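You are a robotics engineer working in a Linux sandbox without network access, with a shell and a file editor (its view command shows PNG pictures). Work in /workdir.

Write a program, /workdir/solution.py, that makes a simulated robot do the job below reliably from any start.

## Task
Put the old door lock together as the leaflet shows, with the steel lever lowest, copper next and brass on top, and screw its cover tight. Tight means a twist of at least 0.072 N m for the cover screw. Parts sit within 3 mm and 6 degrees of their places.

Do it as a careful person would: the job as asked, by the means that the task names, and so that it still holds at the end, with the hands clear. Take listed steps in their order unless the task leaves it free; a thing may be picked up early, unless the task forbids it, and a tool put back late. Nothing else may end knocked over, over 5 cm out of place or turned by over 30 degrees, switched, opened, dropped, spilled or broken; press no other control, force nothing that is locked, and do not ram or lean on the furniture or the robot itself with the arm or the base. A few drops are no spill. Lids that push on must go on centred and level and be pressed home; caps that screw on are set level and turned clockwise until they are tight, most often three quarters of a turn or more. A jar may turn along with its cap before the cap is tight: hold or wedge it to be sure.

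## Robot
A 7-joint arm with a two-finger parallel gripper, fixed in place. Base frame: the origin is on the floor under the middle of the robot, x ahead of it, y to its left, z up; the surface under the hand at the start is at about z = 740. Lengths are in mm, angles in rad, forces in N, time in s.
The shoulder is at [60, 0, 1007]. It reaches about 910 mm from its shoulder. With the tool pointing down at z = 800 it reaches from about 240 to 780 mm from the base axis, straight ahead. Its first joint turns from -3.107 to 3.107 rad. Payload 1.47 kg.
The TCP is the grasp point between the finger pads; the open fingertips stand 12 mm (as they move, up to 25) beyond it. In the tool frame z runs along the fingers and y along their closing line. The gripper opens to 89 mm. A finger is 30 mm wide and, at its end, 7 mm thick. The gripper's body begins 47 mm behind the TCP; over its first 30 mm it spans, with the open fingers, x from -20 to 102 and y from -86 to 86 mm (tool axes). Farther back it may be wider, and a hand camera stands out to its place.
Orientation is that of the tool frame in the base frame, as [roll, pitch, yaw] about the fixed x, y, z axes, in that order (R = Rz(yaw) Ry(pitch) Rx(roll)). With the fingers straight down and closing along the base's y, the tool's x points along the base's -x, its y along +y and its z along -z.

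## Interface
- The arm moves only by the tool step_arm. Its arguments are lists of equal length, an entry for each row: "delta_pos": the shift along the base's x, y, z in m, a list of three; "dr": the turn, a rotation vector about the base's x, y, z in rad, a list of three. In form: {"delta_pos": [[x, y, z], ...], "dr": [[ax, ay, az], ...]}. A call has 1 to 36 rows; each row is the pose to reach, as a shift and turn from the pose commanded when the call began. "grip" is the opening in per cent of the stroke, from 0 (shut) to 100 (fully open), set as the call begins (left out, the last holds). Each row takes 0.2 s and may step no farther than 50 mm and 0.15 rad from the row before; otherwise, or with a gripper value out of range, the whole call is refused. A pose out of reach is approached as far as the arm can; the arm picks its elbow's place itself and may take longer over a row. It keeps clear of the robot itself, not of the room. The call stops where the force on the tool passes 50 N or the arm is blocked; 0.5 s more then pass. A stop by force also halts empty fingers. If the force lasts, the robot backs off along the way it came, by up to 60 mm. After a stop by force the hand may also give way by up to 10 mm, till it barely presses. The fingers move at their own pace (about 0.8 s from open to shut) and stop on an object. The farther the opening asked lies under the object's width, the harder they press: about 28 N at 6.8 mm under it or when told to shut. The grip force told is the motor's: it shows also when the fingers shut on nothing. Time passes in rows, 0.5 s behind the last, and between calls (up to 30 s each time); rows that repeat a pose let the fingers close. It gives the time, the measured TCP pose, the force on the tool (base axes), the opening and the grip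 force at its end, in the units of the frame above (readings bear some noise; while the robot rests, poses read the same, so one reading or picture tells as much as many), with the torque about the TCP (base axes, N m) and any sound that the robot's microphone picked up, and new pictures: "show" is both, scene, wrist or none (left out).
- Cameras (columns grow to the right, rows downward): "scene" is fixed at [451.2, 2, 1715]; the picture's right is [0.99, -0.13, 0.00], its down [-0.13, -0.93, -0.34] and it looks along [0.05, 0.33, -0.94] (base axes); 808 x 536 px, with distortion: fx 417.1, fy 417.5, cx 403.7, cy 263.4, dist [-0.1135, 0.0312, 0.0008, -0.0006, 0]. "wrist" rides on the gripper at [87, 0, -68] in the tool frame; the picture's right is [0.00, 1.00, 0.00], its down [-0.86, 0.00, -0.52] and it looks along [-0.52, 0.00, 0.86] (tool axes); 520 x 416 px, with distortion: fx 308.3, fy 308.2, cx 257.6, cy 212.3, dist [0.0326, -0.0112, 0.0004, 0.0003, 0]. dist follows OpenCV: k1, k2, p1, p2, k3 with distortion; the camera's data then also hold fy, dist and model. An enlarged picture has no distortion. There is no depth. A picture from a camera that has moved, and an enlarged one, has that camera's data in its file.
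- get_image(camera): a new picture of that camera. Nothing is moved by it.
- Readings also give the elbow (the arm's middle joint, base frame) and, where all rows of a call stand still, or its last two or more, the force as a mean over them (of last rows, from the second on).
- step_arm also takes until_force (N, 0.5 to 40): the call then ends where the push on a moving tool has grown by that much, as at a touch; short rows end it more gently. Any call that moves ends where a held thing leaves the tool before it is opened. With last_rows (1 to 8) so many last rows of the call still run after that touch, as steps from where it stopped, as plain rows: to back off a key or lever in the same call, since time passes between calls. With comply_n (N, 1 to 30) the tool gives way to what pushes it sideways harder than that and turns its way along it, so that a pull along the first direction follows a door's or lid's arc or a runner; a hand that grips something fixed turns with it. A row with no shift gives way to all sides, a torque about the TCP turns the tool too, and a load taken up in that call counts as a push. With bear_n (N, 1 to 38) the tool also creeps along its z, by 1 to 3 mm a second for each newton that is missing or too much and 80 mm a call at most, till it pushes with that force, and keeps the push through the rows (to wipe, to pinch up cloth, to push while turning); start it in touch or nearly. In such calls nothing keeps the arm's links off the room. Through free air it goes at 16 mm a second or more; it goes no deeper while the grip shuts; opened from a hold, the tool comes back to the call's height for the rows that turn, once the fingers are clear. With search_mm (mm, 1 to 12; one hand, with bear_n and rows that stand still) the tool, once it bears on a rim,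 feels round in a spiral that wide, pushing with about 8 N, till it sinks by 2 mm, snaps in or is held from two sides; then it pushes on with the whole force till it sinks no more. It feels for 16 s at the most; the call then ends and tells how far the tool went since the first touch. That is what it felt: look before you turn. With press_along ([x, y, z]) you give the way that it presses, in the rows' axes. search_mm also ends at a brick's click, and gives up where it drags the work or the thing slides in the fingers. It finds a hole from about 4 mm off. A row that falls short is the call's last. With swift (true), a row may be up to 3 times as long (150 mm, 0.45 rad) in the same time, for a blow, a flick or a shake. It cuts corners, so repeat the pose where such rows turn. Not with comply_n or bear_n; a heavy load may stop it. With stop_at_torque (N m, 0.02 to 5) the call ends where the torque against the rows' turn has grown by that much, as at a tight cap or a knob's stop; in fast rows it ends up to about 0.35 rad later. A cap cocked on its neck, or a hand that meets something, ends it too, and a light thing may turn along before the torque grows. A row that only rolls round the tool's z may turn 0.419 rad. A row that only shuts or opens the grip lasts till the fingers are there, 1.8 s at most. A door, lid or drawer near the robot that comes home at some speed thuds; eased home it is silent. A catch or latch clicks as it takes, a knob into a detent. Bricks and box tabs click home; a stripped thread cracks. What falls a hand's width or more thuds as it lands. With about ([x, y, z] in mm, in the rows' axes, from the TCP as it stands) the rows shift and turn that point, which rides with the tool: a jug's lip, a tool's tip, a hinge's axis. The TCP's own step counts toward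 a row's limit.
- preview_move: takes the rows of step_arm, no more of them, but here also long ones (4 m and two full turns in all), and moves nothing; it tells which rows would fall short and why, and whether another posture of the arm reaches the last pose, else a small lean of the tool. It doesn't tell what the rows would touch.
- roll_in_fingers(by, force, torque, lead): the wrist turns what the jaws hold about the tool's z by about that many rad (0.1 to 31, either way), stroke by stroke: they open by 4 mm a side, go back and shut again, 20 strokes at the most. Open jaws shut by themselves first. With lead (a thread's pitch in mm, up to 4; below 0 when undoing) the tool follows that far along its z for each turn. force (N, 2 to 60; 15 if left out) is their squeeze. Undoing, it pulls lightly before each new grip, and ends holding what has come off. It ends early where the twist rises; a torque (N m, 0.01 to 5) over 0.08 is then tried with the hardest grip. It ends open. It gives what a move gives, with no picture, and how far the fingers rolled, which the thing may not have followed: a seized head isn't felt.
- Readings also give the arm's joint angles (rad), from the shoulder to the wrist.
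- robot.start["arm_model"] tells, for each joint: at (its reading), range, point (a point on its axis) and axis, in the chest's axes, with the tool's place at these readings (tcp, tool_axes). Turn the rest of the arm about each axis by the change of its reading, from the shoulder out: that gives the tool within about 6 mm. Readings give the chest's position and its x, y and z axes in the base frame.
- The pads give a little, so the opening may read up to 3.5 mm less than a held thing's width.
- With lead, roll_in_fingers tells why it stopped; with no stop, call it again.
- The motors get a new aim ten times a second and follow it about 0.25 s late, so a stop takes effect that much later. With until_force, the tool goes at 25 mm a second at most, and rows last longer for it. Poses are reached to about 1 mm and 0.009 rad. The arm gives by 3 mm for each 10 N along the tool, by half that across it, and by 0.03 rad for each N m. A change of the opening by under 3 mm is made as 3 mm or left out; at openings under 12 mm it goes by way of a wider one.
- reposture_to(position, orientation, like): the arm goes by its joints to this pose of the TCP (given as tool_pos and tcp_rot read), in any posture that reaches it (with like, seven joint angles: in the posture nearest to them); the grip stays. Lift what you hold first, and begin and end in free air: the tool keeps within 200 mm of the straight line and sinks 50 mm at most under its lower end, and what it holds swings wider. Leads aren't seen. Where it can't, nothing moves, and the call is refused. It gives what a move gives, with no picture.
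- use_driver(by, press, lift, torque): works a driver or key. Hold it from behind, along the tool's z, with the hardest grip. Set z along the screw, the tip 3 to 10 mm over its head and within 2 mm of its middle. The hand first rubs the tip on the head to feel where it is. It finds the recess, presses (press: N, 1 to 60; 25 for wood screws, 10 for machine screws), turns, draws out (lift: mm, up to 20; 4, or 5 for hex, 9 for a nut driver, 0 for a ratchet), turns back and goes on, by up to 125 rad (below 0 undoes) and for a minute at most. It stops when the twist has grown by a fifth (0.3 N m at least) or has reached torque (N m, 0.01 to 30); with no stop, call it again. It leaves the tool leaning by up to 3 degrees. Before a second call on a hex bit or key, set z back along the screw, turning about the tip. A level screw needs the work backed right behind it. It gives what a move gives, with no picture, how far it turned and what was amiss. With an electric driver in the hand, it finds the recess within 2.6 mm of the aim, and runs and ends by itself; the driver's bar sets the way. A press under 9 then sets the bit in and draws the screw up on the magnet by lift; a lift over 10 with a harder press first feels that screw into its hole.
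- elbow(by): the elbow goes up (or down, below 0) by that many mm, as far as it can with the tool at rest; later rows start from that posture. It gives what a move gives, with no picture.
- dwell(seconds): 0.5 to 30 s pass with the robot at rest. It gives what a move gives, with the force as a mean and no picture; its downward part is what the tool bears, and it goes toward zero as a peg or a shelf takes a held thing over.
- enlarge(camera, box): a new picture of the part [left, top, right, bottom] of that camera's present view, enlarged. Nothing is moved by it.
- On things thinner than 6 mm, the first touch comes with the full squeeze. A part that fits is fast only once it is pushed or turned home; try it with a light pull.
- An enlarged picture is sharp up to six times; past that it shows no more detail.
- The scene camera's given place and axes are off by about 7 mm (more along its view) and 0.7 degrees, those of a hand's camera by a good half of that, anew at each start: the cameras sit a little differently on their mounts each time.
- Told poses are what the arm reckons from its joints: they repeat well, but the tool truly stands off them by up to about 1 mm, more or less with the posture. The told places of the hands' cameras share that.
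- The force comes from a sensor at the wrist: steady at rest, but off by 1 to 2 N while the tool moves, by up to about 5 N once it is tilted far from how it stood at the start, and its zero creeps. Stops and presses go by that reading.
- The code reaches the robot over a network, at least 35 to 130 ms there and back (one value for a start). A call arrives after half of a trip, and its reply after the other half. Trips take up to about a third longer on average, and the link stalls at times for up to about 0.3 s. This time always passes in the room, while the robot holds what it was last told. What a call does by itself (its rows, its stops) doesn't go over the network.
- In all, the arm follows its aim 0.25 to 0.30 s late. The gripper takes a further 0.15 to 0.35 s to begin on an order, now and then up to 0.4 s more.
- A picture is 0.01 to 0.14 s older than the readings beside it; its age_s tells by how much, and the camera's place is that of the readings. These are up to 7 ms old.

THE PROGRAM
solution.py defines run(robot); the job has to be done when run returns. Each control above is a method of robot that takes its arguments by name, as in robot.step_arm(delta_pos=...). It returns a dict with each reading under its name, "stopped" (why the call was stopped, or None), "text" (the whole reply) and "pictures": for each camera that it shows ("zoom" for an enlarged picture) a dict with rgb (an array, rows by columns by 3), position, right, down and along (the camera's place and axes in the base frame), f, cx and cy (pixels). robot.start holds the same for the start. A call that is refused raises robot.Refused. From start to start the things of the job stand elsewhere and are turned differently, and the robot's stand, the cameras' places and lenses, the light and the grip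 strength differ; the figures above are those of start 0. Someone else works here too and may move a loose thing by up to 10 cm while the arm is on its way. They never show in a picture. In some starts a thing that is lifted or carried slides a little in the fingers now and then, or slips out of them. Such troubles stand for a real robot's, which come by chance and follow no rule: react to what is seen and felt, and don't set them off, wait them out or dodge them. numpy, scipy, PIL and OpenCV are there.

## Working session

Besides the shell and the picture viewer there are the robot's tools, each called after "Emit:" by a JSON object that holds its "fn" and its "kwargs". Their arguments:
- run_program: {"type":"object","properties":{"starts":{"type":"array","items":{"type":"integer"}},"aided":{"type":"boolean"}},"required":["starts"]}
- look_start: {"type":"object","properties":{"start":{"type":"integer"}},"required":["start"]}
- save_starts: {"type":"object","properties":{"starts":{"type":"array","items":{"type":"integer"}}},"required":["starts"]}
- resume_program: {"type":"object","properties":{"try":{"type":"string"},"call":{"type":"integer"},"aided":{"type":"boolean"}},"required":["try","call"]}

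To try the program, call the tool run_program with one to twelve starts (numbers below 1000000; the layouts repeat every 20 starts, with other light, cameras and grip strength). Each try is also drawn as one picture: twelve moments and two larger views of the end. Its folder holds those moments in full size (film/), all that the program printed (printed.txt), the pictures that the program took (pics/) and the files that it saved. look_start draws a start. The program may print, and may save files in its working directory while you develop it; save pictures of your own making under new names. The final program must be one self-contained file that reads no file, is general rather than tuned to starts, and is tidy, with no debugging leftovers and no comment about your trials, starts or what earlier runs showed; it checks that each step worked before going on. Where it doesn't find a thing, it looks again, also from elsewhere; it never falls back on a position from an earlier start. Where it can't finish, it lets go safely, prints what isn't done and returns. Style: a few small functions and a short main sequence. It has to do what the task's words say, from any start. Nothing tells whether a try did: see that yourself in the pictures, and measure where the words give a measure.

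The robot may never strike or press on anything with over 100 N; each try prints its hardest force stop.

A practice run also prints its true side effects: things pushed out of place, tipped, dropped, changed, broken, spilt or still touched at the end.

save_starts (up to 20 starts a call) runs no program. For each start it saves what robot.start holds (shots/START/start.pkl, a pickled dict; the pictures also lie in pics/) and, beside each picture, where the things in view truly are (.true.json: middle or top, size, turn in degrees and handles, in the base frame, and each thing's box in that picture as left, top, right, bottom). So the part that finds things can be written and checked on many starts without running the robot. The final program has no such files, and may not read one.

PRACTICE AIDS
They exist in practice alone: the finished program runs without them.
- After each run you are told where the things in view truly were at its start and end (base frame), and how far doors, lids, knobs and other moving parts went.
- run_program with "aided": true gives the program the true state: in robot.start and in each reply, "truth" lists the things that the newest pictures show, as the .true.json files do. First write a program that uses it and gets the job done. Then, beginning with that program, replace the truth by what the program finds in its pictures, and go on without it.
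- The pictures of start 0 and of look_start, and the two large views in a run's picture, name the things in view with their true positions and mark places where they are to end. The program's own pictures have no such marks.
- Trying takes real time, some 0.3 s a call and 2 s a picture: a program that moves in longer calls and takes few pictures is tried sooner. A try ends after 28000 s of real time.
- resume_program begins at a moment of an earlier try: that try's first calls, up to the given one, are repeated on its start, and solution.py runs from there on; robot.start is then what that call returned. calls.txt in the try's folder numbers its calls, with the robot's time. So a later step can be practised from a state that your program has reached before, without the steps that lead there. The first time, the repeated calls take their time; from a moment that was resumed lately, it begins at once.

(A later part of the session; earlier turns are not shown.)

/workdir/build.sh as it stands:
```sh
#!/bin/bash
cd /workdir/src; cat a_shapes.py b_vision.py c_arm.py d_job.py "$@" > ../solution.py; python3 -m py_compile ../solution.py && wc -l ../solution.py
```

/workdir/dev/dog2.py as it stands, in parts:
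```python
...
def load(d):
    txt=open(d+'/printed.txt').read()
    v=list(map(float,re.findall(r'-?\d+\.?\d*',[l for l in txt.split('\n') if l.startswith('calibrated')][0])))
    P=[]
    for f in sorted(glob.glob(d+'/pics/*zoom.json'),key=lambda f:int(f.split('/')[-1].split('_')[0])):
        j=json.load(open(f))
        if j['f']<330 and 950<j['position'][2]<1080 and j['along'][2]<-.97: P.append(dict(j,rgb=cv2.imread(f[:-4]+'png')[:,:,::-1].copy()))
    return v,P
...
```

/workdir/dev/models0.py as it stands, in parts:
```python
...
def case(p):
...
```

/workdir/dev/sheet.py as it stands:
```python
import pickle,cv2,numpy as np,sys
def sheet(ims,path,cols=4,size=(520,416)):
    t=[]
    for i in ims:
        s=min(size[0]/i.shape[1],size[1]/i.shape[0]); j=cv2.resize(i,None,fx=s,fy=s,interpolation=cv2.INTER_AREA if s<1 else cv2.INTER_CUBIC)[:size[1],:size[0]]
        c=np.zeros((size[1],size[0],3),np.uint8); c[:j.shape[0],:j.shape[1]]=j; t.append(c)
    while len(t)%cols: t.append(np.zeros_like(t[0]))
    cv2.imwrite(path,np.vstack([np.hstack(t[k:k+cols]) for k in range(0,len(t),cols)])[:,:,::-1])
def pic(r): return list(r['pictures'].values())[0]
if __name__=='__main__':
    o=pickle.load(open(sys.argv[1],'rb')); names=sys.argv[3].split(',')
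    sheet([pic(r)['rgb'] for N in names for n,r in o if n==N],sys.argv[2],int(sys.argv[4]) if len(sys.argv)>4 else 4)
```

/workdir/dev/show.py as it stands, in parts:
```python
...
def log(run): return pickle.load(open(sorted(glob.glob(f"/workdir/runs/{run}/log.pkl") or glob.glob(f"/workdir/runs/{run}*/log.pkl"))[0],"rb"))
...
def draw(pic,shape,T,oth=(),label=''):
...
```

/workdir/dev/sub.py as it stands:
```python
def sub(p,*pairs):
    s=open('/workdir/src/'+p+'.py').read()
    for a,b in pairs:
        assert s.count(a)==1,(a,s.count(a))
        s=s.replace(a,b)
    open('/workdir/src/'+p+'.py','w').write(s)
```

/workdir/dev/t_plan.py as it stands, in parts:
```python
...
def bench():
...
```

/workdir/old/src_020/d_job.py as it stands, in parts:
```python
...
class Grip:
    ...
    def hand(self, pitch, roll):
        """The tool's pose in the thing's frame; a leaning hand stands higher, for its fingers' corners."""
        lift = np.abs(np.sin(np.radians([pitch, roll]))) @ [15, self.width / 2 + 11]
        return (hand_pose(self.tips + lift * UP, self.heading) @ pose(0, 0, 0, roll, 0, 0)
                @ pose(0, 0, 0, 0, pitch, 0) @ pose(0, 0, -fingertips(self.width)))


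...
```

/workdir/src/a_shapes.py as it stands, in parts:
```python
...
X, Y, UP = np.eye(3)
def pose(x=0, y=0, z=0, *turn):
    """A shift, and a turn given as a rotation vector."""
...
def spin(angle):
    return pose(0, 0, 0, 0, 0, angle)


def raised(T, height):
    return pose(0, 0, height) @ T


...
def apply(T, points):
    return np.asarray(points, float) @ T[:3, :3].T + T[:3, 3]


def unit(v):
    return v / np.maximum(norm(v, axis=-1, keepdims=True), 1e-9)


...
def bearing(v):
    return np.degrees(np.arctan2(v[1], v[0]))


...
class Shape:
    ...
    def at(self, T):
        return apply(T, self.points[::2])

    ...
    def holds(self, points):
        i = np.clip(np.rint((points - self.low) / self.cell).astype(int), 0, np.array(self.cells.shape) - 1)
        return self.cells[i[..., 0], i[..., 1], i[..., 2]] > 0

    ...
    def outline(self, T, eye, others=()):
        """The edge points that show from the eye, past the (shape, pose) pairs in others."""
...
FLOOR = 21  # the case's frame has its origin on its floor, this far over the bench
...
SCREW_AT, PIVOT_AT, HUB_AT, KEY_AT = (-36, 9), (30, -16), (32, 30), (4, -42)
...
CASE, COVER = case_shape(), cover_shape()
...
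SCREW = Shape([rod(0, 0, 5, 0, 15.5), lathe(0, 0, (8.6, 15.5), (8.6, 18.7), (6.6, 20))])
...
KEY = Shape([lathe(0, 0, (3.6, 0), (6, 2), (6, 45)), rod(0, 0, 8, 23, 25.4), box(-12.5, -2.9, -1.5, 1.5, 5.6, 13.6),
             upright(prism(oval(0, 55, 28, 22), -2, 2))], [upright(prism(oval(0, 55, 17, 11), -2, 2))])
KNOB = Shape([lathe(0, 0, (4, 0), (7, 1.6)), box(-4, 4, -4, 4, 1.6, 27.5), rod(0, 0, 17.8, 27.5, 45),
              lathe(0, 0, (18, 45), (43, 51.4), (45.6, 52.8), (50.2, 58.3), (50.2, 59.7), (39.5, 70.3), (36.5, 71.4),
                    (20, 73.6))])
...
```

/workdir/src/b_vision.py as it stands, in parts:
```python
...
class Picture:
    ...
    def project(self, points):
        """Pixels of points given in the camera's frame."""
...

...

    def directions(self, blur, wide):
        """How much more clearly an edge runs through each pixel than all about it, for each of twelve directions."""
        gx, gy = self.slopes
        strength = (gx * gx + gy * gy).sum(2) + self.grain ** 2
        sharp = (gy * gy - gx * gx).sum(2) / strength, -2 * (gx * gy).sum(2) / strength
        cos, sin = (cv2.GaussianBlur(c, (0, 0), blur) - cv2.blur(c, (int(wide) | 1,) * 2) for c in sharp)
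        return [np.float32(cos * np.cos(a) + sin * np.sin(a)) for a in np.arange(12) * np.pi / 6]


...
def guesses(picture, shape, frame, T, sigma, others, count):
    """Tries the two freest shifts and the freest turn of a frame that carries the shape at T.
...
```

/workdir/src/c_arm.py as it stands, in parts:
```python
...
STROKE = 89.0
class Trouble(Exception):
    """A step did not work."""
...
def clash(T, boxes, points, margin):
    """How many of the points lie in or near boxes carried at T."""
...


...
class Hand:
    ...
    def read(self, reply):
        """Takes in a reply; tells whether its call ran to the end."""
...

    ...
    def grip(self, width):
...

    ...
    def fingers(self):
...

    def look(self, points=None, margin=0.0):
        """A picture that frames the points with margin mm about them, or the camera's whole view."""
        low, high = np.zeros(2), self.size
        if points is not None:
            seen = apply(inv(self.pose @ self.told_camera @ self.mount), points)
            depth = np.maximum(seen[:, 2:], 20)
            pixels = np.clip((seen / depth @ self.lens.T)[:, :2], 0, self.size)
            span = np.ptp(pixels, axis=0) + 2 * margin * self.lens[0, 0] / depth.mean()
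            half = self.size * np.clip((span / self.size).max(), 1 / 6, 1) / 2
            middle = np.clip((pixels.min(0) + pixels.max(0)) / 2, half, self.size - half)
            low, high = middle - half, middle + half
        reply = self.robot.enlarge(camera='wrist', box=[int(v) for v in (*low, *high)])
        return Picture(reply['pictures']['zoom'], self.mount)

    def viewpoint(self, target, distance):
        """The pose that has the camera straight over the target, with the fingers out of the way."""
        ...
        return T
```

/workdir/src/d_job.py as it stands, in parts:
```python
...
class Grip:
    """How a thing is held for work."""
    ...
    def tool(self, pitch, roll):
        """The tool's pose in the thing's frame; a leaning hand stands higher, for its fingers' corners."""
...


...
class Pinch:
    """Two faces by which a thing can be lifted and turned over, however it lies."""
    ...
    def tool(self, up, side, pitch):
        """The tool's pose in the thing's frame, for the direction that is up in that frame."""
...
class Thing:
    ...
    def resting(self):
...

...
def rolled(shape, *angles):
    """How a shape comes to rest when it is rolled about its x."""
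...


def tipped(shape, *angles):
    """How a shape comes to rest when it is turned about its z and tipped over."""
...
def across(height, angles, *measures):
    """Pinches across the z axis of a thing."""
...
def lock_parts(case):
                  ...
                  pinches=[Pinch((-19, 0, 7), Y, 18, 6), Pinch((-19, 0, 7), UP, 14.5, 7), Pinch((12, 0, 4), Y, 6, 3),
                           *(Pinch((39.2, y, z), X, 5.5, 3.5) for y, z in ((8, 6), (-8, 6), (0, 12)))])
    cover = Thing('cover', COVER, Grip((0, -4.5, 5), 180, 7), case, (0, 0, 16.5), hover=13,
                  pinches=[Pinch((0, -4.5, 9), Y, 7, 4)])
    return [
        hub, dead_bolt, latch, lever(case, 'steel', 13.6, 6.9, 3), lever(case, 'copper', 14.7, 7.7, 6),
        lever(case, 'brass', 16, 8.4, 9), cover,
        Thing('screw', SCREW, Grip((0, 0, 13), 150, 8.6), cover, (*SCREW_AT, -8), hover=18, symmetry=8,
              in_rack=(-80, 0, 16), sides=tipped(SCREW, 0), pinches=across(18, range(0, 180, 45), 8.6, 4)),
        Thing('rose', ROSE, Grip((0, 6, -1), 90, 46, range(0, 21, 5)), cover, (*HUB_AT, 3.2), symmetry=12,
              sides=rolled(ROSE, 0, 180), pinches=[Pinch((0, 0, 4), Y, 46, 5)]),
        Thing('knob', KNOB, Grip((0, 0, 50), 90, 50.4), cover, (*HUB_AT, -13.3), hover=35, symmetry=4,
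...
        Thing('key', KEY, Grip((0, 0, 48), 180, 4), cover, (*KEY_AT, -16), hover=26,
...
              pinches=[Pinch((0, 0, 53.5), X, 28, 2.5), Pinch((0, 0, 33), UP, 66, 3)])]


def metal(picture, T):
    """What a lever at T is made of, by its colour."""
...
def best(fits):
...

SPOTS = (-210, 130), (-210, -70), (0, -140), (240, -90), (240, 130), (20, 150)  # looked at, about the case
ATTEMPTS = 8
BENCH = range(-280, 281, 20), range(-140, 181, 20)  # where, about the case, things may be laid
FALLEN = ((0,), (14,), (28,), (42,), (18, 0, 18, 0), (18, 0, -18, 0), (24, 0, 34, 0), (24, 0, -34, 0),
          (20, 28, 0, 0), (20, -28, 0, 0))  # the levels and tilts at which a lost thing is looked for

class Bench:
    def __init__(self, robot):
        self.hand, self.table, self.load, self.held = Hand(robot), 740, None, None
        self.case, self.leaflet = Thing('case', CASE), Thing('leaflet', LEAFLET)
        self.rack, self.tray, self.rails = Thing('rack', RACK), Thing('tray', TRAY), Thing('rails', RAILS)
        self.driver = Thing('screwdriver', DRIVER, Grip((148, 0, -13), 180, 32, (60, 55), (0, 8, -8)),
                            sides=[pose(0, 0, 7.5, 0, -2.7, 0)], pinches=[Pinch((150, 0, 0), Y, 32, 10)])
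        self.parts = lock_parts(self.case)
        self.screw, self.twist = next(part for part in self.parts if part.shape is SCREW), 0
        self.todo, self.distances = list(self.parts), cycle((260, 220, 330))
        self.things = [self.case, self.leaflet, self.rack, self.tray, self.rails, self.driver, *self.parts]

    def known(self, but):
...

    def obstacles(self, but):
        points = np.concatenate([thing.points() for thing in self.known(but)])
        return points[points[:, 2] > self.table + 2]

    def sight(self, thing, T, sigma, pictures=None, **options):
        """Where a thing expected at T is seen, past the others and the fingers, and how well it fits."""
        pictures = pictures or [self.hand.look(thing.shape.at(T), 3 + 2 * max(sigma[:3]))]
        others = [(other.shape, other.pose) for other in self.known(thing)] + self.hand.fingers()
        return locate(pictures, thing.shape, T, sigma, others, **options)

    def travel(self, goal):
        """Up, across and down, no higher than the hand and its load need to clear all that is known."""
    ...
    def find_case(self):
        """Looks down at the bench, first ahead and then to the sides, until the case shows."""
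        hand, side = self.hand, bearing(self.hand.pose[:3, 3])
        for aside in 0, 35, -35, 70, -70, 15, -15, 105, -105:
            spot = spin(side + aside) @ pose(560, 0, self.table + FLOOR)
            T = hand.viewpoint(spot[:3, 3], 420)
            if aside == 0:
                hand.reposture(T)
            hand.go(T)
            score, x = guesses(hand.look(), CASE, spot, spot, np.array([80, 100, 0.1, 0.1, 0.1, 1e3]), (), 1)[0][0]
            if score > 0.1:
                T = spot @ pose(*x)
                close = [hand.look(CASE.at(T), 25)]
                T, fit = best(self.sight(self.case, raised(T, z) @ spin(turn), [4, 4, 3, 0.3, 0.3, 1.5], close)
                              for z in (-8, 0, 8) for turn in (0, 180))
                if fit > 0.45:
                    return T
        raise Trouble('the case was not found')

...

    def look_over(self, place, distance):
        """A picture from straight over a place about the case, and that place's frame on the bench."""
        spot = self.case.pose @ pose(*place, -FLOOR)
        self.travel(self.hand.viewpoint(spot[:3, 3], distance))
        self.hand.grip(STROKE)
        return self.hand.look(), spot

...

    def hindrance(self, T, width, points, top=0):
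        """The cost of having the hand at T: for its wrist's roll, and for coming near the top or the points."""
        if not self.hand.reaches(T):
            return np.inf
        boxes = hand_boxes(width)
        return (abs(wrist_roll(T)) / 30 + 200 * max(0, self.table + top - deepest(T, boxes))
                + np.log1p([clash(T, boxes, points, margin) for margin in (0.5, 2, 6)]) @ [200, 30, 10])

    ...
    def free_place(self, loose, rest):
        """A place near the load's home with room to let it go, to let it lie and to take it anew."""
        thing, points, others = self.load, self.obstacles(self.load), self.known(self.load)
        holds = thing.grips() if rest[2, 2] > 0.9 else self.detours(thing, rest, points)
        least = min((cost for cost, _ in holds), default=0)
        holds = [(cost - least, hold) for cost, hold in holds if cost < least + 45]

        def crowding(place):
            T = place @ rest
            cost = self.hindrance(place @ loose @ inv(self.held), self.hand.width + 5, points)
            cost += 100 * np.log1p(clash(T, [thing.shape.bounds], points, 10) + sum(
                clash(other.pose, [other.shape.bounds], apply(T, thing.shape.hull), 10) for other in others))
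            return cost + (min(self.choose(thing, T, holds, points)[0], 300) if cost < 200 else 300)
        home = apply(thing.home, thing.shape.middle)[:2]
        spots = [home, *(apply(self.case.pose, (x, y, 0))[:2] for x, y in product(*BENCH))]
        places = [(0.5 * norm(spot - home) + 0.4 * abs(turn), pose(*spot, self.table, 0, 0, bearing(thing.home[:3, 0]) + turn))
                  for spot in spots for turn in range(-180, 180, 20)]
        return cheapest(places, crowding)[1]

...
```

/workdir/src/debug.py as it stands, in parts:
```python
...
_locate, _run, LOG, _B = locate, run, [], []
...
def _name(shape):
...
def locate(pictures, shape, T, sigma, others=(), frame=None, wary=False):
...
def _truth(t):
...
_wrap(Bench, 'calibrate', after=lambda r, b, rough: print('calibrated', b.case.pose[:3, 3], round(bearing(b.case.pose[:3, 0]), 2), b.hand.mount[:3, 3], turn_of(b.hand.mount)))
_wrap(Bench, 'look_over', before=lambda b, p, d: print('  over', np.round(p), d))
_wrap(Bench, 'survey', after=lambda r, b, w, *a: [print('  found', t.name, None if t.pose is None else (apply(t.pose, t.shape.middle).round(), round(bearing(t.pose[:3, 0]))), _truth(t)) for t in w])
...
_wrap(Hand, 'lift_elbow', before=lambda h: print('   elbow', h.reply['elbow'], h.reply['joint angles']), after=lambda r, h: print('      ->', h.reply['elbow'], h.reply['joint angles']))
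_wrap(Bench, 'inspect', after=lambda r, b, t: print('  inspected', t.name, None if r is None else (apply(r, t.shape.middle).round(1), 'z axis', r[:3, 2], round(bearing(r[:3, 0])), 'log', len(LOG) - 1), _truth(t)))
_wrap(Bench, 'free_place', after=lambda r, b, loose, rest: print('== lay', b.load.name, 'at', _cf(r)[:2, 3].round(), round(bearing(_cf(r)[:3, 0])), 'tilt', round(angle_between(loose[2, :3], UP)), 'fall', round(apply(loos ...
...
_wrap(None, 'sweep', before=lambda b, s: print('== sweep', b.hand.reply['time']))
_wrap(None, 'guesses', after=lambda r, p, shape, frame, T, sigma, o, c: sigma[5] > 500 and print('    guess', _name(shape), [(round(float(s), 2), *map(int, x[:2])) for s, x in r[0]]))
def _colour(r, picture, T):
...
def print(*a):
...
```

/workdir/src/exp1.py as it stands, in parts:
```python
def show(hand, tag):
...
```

View /workdir/pics/a.png

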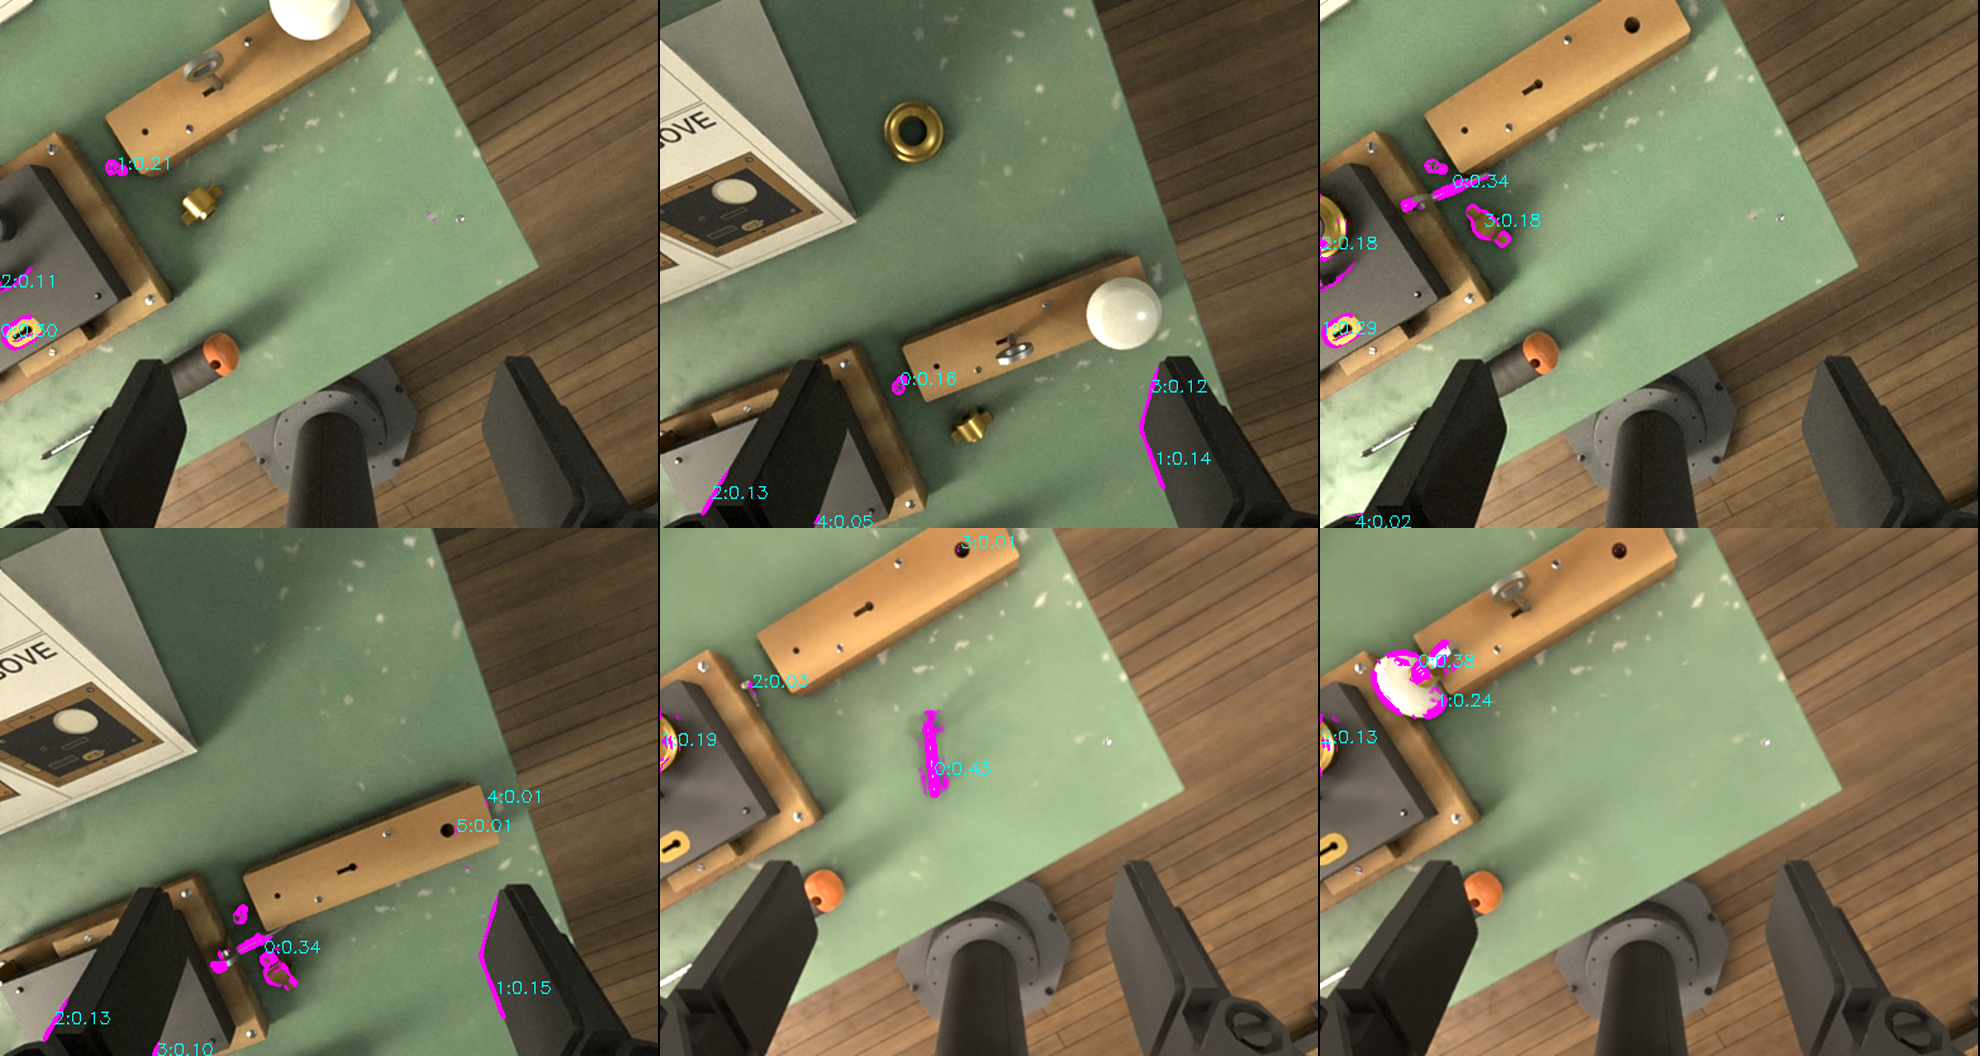

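```bash
cd /workdir; cp -r src old/src_023; cd dev; python3 - <<'E'
from sub import sub
s=open('/workdir/src/d_job.py').read()
a=s.index("    def look_over(self, place, distance):"); b=s.index("    def hindrance(self")
new='''    def look_over(self, place, distance, margin=np.inf):
        """A picture from straight over a place about the case, and that place's frame on the bench."""
        spot = self.case.pose @ pose(*place, -FLOOR)
        self.travel(self.hand.viewpoint(spot[:3, 3], distance))
        self.hand.grip(STROKE)
        return self.hand.look([spot[:3, 3]], margin), spot

    def find_leaflet(self):
        """The leaflet leans behind the case, where the hand has to keep clear of it."""
        for distance in 420, 500:
            picture, spot = self.look_over((0, 170), distance)
            foot = spot @ pose(0, 35)
            T, fit = self.sight(self.leaflet, foot, [70, 25, 0.1, 0, 0, 7], [picture], frame=foot)
            if fit > 0.3:
                self.leaflet.pose = T
                break

    def shown(self, thing, T, picture):
        """The share of a thing at T that the picture would show. It has to lie by itself or, if lost, on anything."""
        shape, others = thing.shape, self.others(thing)
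        if thing.lost:
            under = np.concatenate([shape.at(raised(T, -depth)) for depth in (3, 6, 9)])
            can_be = under[:, 2].min() < self.table or any(
                other.holds(apply(inv(place), under)).any() for other, place in others)
        else:
            can_be = not any(clash(place, [other.bounds], apply(T, [shape.middle]), 0) for other, place in others)
        return can_be * len(picture.outline(shape, T, others)) / len(shape.outline(T, picture.camera[:3, 3]))

    def match(self, thing, tries, sigma, pictures):
        """The pose near one of the tries that the pictures bear out best, with what is hidden counting against it."""
        def near(T, sigma):
            T, fit = self.sight(thing, T, sigma, pictures, wary=True)
            if 'lever' in thing.name and not thing.name.startswith(metal(pictures[0], T)):
                return T, 0.0
            return T, fit * np.mean([self.shown(thing, T, picture) for picture in pictures])
        found = best(near(T, sigma) for T in tries)
        return best([found, near(found[0], np.minimum(sigma, 2))])

    def candidates(self, thing, picture, spot, ways, doubt):
        """Rough poses near a spot, the likeliest first, for a thing that lies in one of some ways, or end for end."""
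        rough, sigma = [], np.r_[doubt, 0.1, 0.1, 0.1, 1e3]
        for way in ways:
            for score, x in guesses(picture, thing.shape, spot, spot @ way, sigma, (), 4 if thing.lost else 8)[0]:
                tries = [spot @ pose(*x) @ spin(turn) @ way for turn in (0, 180)]
                if score > 0.16 and self.shown(thing, tries[0], picture) > 0.7:
                    rough.append((score, tries))
        return [tries for _, tries in sorted(rough, key=lambda guess: -guess[0])]

    def survey(self, wanted, distance):
        """Looks over the bench until the wanted things are clearly seen where they are laid out."""
        fits = dict.fromkeys(wanted, 0.45)
        for place in SPOTS:
            missing = sorted((thing for thing in fits if fits[thing] < 0.6), key=lambda thing: -thing.shape.radius)
            if not missing:
                break
            picture, spot = self.look_over(place, distance)
            for thing in missing:
                ways = [raised(thing.resting()[0], level) for level in {thing.level, 0 if thing.lost else thing.level}]
                for tries in self.candidates(thing, picture, spot, ways, (75, 60))[:6]:
                    close = [self.hand.look(thing.shape.at(tries[0]), 15)]
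                    T, fit = self.match(thing, tries, [2.5, 2.5, 1, 0.5, 0.5, 3], close)
                    if fit > fits[thing]:
                        thing.pose, fits[thing] = T, fit
                    if fit > 0.6:
                        break

    def take_stock(self):
        """Finds the things where they are laid out; the rack has the knob at its end away from the case."""
        rack, wanted = self.rack, [self.tray, self.rack, self.driver, *self.parts]
        self.first_views = [self.look_over(place, OVERVIEW)[0] for place in SPOTS]
        for distance in OVERVIEW, 240, 360:
            if rack.pose is None:
                self.survey([thing for thing in wanted if thing.pose is None and not thing.in_rack], distance)
        if rack.pose is None:
            raise Trouble('the rack was not found')
        if rack.pose[:3, 0] @ (rack.pose - self.case.pose)[:3, 3] < 0:
            rack.pose = rack.pose @ spin(180)
        self.rails.pose = self.tray.pose
        for part in self.parts:
            if part.in_rack:
                part.pose = rack.pose @ pose(*part.in_rack)

    def lose(self, thing):
        """Notes that a thing is not where it was; it may have fallen on others."""
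        thing.last_seen = apply(inv(self.case.pose) @ thing.pose, thing.shape.middle)[:2]
        thing.pose, thing.lost = None, True

    def standing(self, thing):
        """The pose of a thing from the rack, if it is seen to stand there or in its seat."""
        for place in self.rack.pose @ pose(*thing.in_rack), thing.base.pose @ pose(*thing.seat):
            self.travel(raised(place @ thing.grip.tool(0, 0), 50))
            T, fit = self.sight(thing, place, [1, 1, 3, 1, 1, 3])
            if fit > 0.45:
                return T

    def changes(self, thing):
        """The places about the case where something new shows, with those near the thing's last one first."""
        grid = np.mgrid[-320:341:4, -190:201:4, -6:-5].T[0]
        far = norm(grid[..., :2] - thing.last_seen, axis=2)
        news = 0.08 * np.exp(-(far / (15 + thing.shape.radius)) ** 2)
        for place, earlier in zip(SPOTS, self.first_views):
            picture, _ = self.look_over(place, OVERVIEW)
            pixels = np.float32(picture.project(apply(inv(picture.camera) @ self.case.pose, grid)))
            seen = cv2.GaussianBlur(picture.news(earlier, self.others(thing) + self.hand.fingers()), (0, 0), 4)
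            news = news + cv2.remap(seen, pixels, None, cv2.INTER_LINEAR) / 2
        news = cv2.GaussianBlur(news, (0, 0), 1 + thing.shape.radius / 10) / (1 + far / 80)
        peaks = news == cv2.dilate(news, np.ones((15, 15)))
        return grid[peaks][np.argsort(-news[peaks])][:4, :2]

    def trace(self, thing, place):
        """The best pose for a thing that may have fallen near a place, and how well it fits."""
        doubt = 8 + thing.shape.radius / 4
        picture, spot = self.look_over(place, next(self.distances), thing.shape.radius + 2 * doubt)
        ways = [pose(0, 0, *level) @ side for level, side in product(FALLEN, thing.resting())]
        tries = sum(self.candidates(thing, picture, spot, ways, (doubt, doubt))[:12], [])
        T, fit = self.match(thing, tries or [spot @ ways[0]], [6, 6, 5, 4, 4, 5], [picture])
        return self.inspect(thing, T) if fit > 0.3 else (T, 0)

    def inspect(self, thing, T):
        """The pose near T, and its fit, as seen from two sides; flat on the bench unless they show otherwise."""
        middle, pictures, sides = apply(T, thing.shape.middle), [], thing.resting()
        for side in -60, 60:
            self.travel(self.hand.viewpoint(middle + side * unit(np.cross(UP, middle)), 200))
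            pictures.append(self.hand.look(thing.shape.at(T), 20))
        tilts = np.array([(0, 0, 0), (0, 7, 0), (0, -7, 0), (0, 14, 0), (0, -14, 0), (10, 0, 0), (-10, 0, 0)])
        for step, turns in (7, 2 * tilts), (4, [(0, 0, 0), (0, 0, 180)]), (3.5, tilts):
            now = max(sides, key=lambda side: side[2, :3] @ T[2, :3])
            tries = [raised(T @ inv(now), z) @ pose(0, 0, 0, *turn) @ side
                     for z, turn, side in product((0, -step, step), turns, sides if len(turns) == 2 else [now])]
            T, fit = self.match(thing, tries, [8, 8, 4, 4, 4, 5], pictures)
        spot = pose(*apply(T, thing.shape.middle)[:2], self.table)
        flat, flat_fit = self.match(thing, [spot @ side for side in sides], [8, 8, 0.7, 0, 0, 1e3], pictures)
        if thing is self.driver:
            T = T @ pose(0, 0, 0, bearing([T[2, 2], -T[2, 1]]), 0, 0)
        return flat if flat_fit > 0.87 * fit else T, max(fit, flat_fit)

    def search(self, thing):
        """Looks for a missing thing: where the bench has changed, and failing that all over it."""
        thing.lost, least = True, 0.38
        thing.pose = self.standing(thing) if thing.in_rack else None
        for place in self.changes(thing) if thing.pose is None else ():
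            T, fit = self.trace(thing, place)
            if fit > least:
                thing.pose, least = T, fit
            if fit > 0.55:
                break
        if thing.pose is None:
            self.survey([thing], next(self.distances))
        if thing.pose is None:
            raise Trouble('it was not found')

'''
s=s[:a]+new+s[b:]
open('/workdir/src/d_job.py','w').write(s)
sub('d_job',
("(240, 130), (20, 150)  # looked at, about the case\n","(240, 130), (20, 90)  # looked at, about the case\nOVERVIEW = 300  # the camera's height over them\n"),
("""FALLEN = ((0,), (14,), (28,), (42,), (18, 0, 18, 0), (18, 0, -18, 0), (24, 0, 34, 0), (24, 0, -34, 0),
          (20, 28, 0, 0), (20, -28, 0, 0))""","""FALLEN = ((0,), (14,), (28,), (42,), (18, 0, 18, 0), (18, 0, -18, 0), (24, 0, 34, 0), (24, 0, -34, 0),
          (20, 28, 0, 0), (20, -28, 0, 0))"""),
("self.todo, self.distances = list(self.parts), cycle((260, 220, 330))","self.todo, self.first_views, self.distances = list(self.parts), [], cycle((250, 220, 280))"),
("""    def obstacles(self, but):""","""    def others(self, but):
        return [(thing.shape, thing.pose) for thing in self.known(but)]

    def obstacles(self, but):"""),
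("""        others = [(other.shape, other.pose) for other in self.known(thing)] + self.hand.fingers()
        return locate(pictures, thing.shape, T, sigma, others, **options)""","""        return locate(pictures, thing.shape, T, sigma, self.others(thing) + self.hand.fingers(), **options)"""),
("""        thing, points, others = self.load, self.obstacles(self.load), self.known(self.load)""","""        thing, points, others = self.load, self.obstacles(self.load), self.others(self.load)"""),
("""clash(other.pose, [other.shape.bounds], apply(T, thing.shape.hull), 10) for other in others))""","""clash(at, [other.bounds], apply(T, thing.shape.hull), 10) for other, at in others))"""),
("""sides=tipped(SCREW, 0), pinches=across(18, range(0, 180, 45), 8.6, 4)),""",
 """sides=tipped(SCREW, 0) + rolled(SCREW, 0, 180),
              pinches=across(18, range(0, 180, 45), 8.6, 4) + across(7, range(0, 180, 45), 5, 3)),"""),
("""        Thing('knob', KNOB, Grip((0, 0, 50), 90, 50.4), cover, (*HUB_AT, -13.3), hover=35, symmetry=4,
              in_rack=(65, 0, 4), sides=tipped(KNOB, 0, 22, 45, 68), pinches=across(59, range(0, 180, 15), 50.4, 14)),
        Thing('key', KEY, Grip((0, 0, 48), 180, 4), cover, (*KEY_AT, -16), hover=26,
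              in_rack=(-15, 0, 4), sides=tipped(KEY, -90, 90),
              pinches=[Pinch((0, 0, 53.5), X, 28, 2.5), Pinch((0, 0, 33), UP, 66, 3)])]""",
"""        Thing('key', KEY, Grip((0, 0, 48), 180, 4), cover, (*KEY_AT, -16), hover=26,
              in_rack=(-15, 0, 4), sides=tipped(KEY, -90, 90, 0, 180),
              pinches=[Pinch((0, 0, 53.5), X, 28, 2.5), Pinch((0, 0, 55), Y, 4, 10), Pinch((0, 0, 35), Y, 6, 4)]),
        Thing('knob', KNOB, Grip((0, 0, 50), 90, 50.4), cover, (*HUB_AT, -13.3), hover=35, symmetry=4,
              in_rack=(65, 0, 4), sides=tipped(KNOB, 0, 22, 45, 68) + rolled(KNOB, 180),
              pinches=across(59, range(0, 180, 15), 50.4, 14) + across(36, (0, 45), 17.8, 6))]"""))
sub('b_vision',
("""    def directions(self, blur, wide):""",'''    def news(self, earlier, others):
        """Where edges show that are neither in an earlier picture from the same place nor those of the others."""
        new, old = (norm(np.dstack(picture.slopes), axis=2) for picture in (self, earlier))
        H = self.lens @ (inv(self.camera) @ earlier.camera)[:3, :3] @ inv(earlier.lens)
        old = cv2.warpPerspective(old, H, old.shape[::-1], borderValue=255)
        for shape, T in others:
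            points = apply(inv(self.camera) @ T, shape.points[self.outline(shape, T, others)])
            old[tuple(np.int32(self.project(points) + 0.5).T[::-1])] = 255
        return np.clip((new - 1.5 * cv2.dilate(old, np.ones((5, 5)))) / self.grain - 1, 0, 1)

    def directions(self, blur, wide):'''))
sub('c_arm',
("""    def look(self, points=None, margin=0.0):
        \"\"\"A picture that frames the points with margin mm about them, or the camera's whole view.\"\"\"
        low, high = np.zeros(2), self.size
        if points is not None:
            seen = apply(inv(self.pose @ self.told_camera @ self.mount), points)
            depth = np.maximum(seen[:, 2:], 20)
            pixels = np.clip((seen / depth @ self.lens.T)[:, :2], 0, self.size)
            span = np.ptp(pixels, axis=0) + 2 * margin * self.lens[0, 0] / depth.mean()
            half = self.size * np.clip((span / self.size).max(), 1 / 6, 1) / 2
            middle = np.clip((pixels.min(0) + pixels.max(0)) / 2, half, self.size - half)
            low, high = middle - half, middle + half
        reply = self.robot.enlarge(camera='wrist', box=[int(v) for v in (*low, *high)])
""","""    def look(self, points, margin=np.inf):
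        \"\"\"A picture that frames the points with margin mm about them, as far as the camera's view goes.\"\"\"
        seen = apply(inv(self.pose @ self.told_camera @ self.mount), points)
        depth = np.maximum(seen[:, 2:], 20)
        pixels = np.clip((seen / depth @ self.lens.T)[:, :2], 0, self.size)
        span = np.ptp(pixels, axis=0) + 2 * margin * self.lens[0, 0] / depth.mean()
        half = self.size * np.clip((span / self.size).max(), 1 / 6, 1) / 2
        middle = np.clip((pixels.min(0) + pixels.max(0)) / 2, half, self.size - half)
        reply = self.robot.enlarge(camera='wrist', box=[int(v) for v in (*middle - half, *middle + half)])
"""))
sub('d_job',("score, x = guesses(hand.look(), CASE, spot, spot, np.array([80, 100, 0.1, 0.1, 0.1, 1e3]), (), 1)[0][0]",
"picture, sigma = hand.look([spot[:3, 3]]), np.array([80, 100, 0.1, 0.1, 0.1, 1e3])\n            score, x = guesses(picture, CASE, spot, spot, sigma, (), 1)[0][0]"))
sub('debug',
("before=lambda b, p, d: print('  over', np.round(p), d))","before=lambda b, p, d, *a: print('  over', np.round(p), d))\n_wrap(Bench, 'changes', after=lambda r, b, t: print('  changes', np.round(t.last_seen), r.tolist()))"),
("after=lambda r, b, t: print('  inspected', t.name, None if r is None else (apply(r, t.shape.middle).round(1), 'z axis', r[:3, 2], round(bearing(r[:3, 0])), 'log', len(LOG) - 1), _truth(t)))",
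 "after=lambda r, b, t, T: print('  inspected', t.name, round(r[1], 2), (apply(r[0], t.shape.middle).round(1), 'up', r[0][2, :3], round(bearing(r[0][:3, 0])), 'log', len(LOG) - 1), _truth(t)))"),
("print('    guess', _name(shape), [(round(float(s), 2), *map(int, x[:2])) for s, x in r[0]])","sigma[0] > 70 and print('    guess', _name(shape), [(round(float(s), 2), *map(int, x[:2])) for s, x in r[0]])"))
E
cd ..; ./build.sh debug.py; grep -h -B1 '  inspected' runs/02[0-3]_start*/debug.txt | grep -A1 match | grep -v '^--' | paste - - | awk '{print $2,$3,$4}' | sort | tr '\n' ';'
```

```text
1448 ../solution.py
brass lever 0.0;brass lever 0.0;brass lever 0.0;brass lever 0.0;brass lever 0.0;brass lever 0.06;brass lever 0.06;brass lever 0.06;brass lever 0.06;brass lever 0.07;brass lever 0.07;brass lever 0.1;brass lever 0.23;brass lever 0.25;brass lever 0.25;brass lever 0.28;brass lever 0.43;brass lever 0.54;brass lever 0.61;brass lever 0.61;brass lever 0.62;brass lever 0.62;brass lever 0.63;brass lever 0.64;brass lever 0.64;brass lever 0.64;brass lever 0.66;brass lever 0.66;brass lever 0.68;copper lever 0.0;copper lever 0.0;copper lever 0.0;copper lever 0.0;copper lever 0.0;copper lever 0.0;copper lever 0.0;copper lever 0.0;copper lever 0.0;copper lever 0.0;copper lever 0.0;copper lever 0.0;copper lever 0.0;copper lever 0.0;copper lever 0.0;copper lever 0.16;copper lever 0.26;cover 0.03 [454.;cover 0.04 [453.;cover 0.14 [473.;cover 0.18 [491.;cover 0.2 [497.;cover 0.62 [540.;cover 0.65 [529.;dead bolt 0.13;dead bolt 0.14;dead bolt 0.14;dead bolt 0.14;dead bolt 0.18;dead bolt 0.18;dead bolt 0.18;dead bolt 0.42;dead bolt 0.44;dead bolt 0.46;dead bolt 0.47;dead bolt 0.62;dead bolt 0.71;dead bolt 0.83;dead bolt 0.84;dead bolt 0.84;dead bolt 0.85;dead bolt 0.85;dead bolt 0.86;dead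 bolt 0.87;dead bolt 0.87;hub 0.1 [540.;hub 0.14 [497.;hub 0.19 [697.;hub 0.2 [693.;hub 0.21 [693.;hub 0.48 [;hub 0.63 [423.;hub 0.63 [580.;hub 0.65 [622.;hub 0.71 [585.;hub 0.74 [424.;hub 0.74 [545.;key 0.35 [490.;knob 0.11 [550.;knob 0.56 [598.;latch bolt 0.0;latch bolt 0.0;latch bolt 0.0;latch bolt 0.0;latch bolt 0.22;latch bolt 0.27;latch bolt 0.28;latch bolt 0.41;latch bolt 0.55;latch bolt 0.55;latch bolt 0.56;latch bolt 0.6;latch bolt 0.7;latch bolt 0.72;latch bolt 0.72;latch bolt 0.77;latch bolt 0.78;rose 0.48 [;rose 0.49 [;rose 0.49 [;rose 0.51 [;rose 0.57 [570.;rose 0.65 [;rose 0.73 [;rose 0.8 [;screw 0.0 [755.;screw 0.01 [164.;screw 0.05 [752.;screw 0.07 [431.;screw 0.45 [537.;screw 0.46 [537.;screwdriver 0.47 [307.;screwdriver 0.56 [247.;screwdriver 0.59 [322.;screwdriver 0.68 [317.;screwdriver 0.74 [273.;steel lever 0.0;steel lever 0.0;steel lever 0.0;steel lever 0.0;steel lever 0.0;steel lever 0.0;steel lever 0.0;steel lever 0.19;steel lever 0.2;steel lever 0.22;steel lever 0.24;steel lever 0.3;steel lever 0.31;steel lever 0.32;steel lever 0.33;steel lever 0.33;
```

```bash
cd /workdir/dev; python3 - <<'E'
from sub import sub
sub('d_job',("""            if 'lever' in thing.name and not thing.name.startswith(metal(pictures[0], T)):
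""","""            if 'lever' in thing.name and len(pictures) == 1 and not thing.name.startswith(metal(*pictures, T)):
"""))
E
cat > t_trace.py <<'E'
import sys,json,time,pickle
import show
exec(''.join(open(f'/workdir/src/{f}.py').read() for f in ('a_shapes','b_vision','c_arm','d_job')))
class R: start=pickle.load(open('/workdir/shots/0/start.pkl','rb'))
def crop(run,k,m,point,margin):
    d=json.load(open(f'/workdir/runs/{run}/pics/{k:03d}_zoom.json')); d['rgb']=cv2.imread(f'/workdir/runs/{run}/pics/{k:03d}_zoom.png')[:,:,::-1].copy()
    p=Picture(d,m); q=apply(inv(p.camera),point); u=p.project(q); s=min(2.5,max(1,208/(margin*p.f/q[2])))
    A=np.array([[s,0,260-s*u[0]],[0,s,208-s*u[1]]]); d['rgb']=cv2.warpAffine(d['rgb'],A,(520,416),flags=cv2.INTER_CUBIC)
    d['cx'],d['cy']=A@[d['cx'],d['cy'],1]; d['f']*=s
    if 'fy' in d: d['fy']*=s
    return Picture(d,m)
CASES=[('023_start4',104,'hub',(545,-194,751)),('023_start4',480,'screw',(603,-152,750)),('023_start4',1029,'key',(580,-153,762)),('023_start0',407,'screw',(538,334,743)),('023_start0',937,'key',(517,179,753)),('023_start0',543,'knob',(546,308,774))]
ims=[]
for run,k,name,true in [CASES[int(i)] for i in sys.argv[1]]:
    L=show.log(run); m=L[100]['pictures'][0][1]; b=Bench(R); b.table=741; t=[p for p in b.parts if p.name==name][0]; t.lost=True
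    e=[e for e in L[130:] if e['shape']==name.upper() and e['wary']][0]
    oth=[(globals().get(n) or getattr(show,n),P) for n,P in e['others'] if n not in('FINGER','X')]; b.others=lambda but:oth; b.hand.fingers=lambda:[]
    spot=pose(true[0]+5,true[1]-4,741); doubt=8+t.shape.radius/4; t0=time.time()
    picture=crop(run,k,m,spot[:3,3],t.shape.radius+2*doubt)
    ways=[pose(0,0,*level)@side for level,side in product(FALLEN,t.resting())]
    C=b.candidates(t,picture,spot,ways,(doubt,doubt)); t1=time.time()
    print(name,len(C),[int(norm(apply(c[0],t.shape.middle)-true)) for c in C[:12]])
    T,fit=b.match(t,sum(C[:12],[]) or [spot@ways[0]],[6,6,5,4,4,5],[picture])
    print('   ',round(fit,2),apply(T,t.shape.middle).round(),true,T[2,:3].round(2),'%.0fs %.0fs'%(t1-t0,time.time()-t1))
    ims.append(show.draw(picture,t.shape,T,oth,f'{name} {fit:.2f}'))
show.sheet(ims,'/workdir/pics/a.png',3,(660,528))
E
python3 t_trace.py 012345
```

```text
hub 17 [1, 1, 1, 1, 2, 10, 1, 0, 10, 2, 1, 1]
    0.44 [ 545. -195.  755.] (545, -194, 751) [-1.    0.09 -0.01] 24s 4s
screw 20 [1, 1, 1, 1, 1, 1, 1, 1, 26, 31, 33, 27]
    0.51 [ 602. -153.  753.] (603, -152, 750) [ 0.01  0.03 -1.  ] 9s 2s
key 54 [9, 23, 9, 18, 22, 25, 30, 6, 10, 6, 24, 11]
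    0.35 [ 579. -133.  775.] (580, -153, 762) [ 0.8  -0.01  0.6 ] 24s 4s
screw 52 [10, 10, 10, 10, 37, 37, 10, 10, 10, 10, 37, 37]
    0.35 [535. 365. 768.] (538, 334, 743) [-0.28 -0.01  0.96] 9s 2s
key 21 [4, 3, 28, 2, 2, 19, 20, 14, 24, 22, 22, 5]
    0.42 [541. 189. 754.] (517, 179, 753) [1.   0.01 0.03] 23s 5s
knob 171 [1, 1, 4, 1, 4, 4, 2, 3, 3, 14, 20, 5]
    0.4 [545. 309. 777.] (546, 308, 774) [-0.95  0.01 -0.3 ] 36s 6s
```

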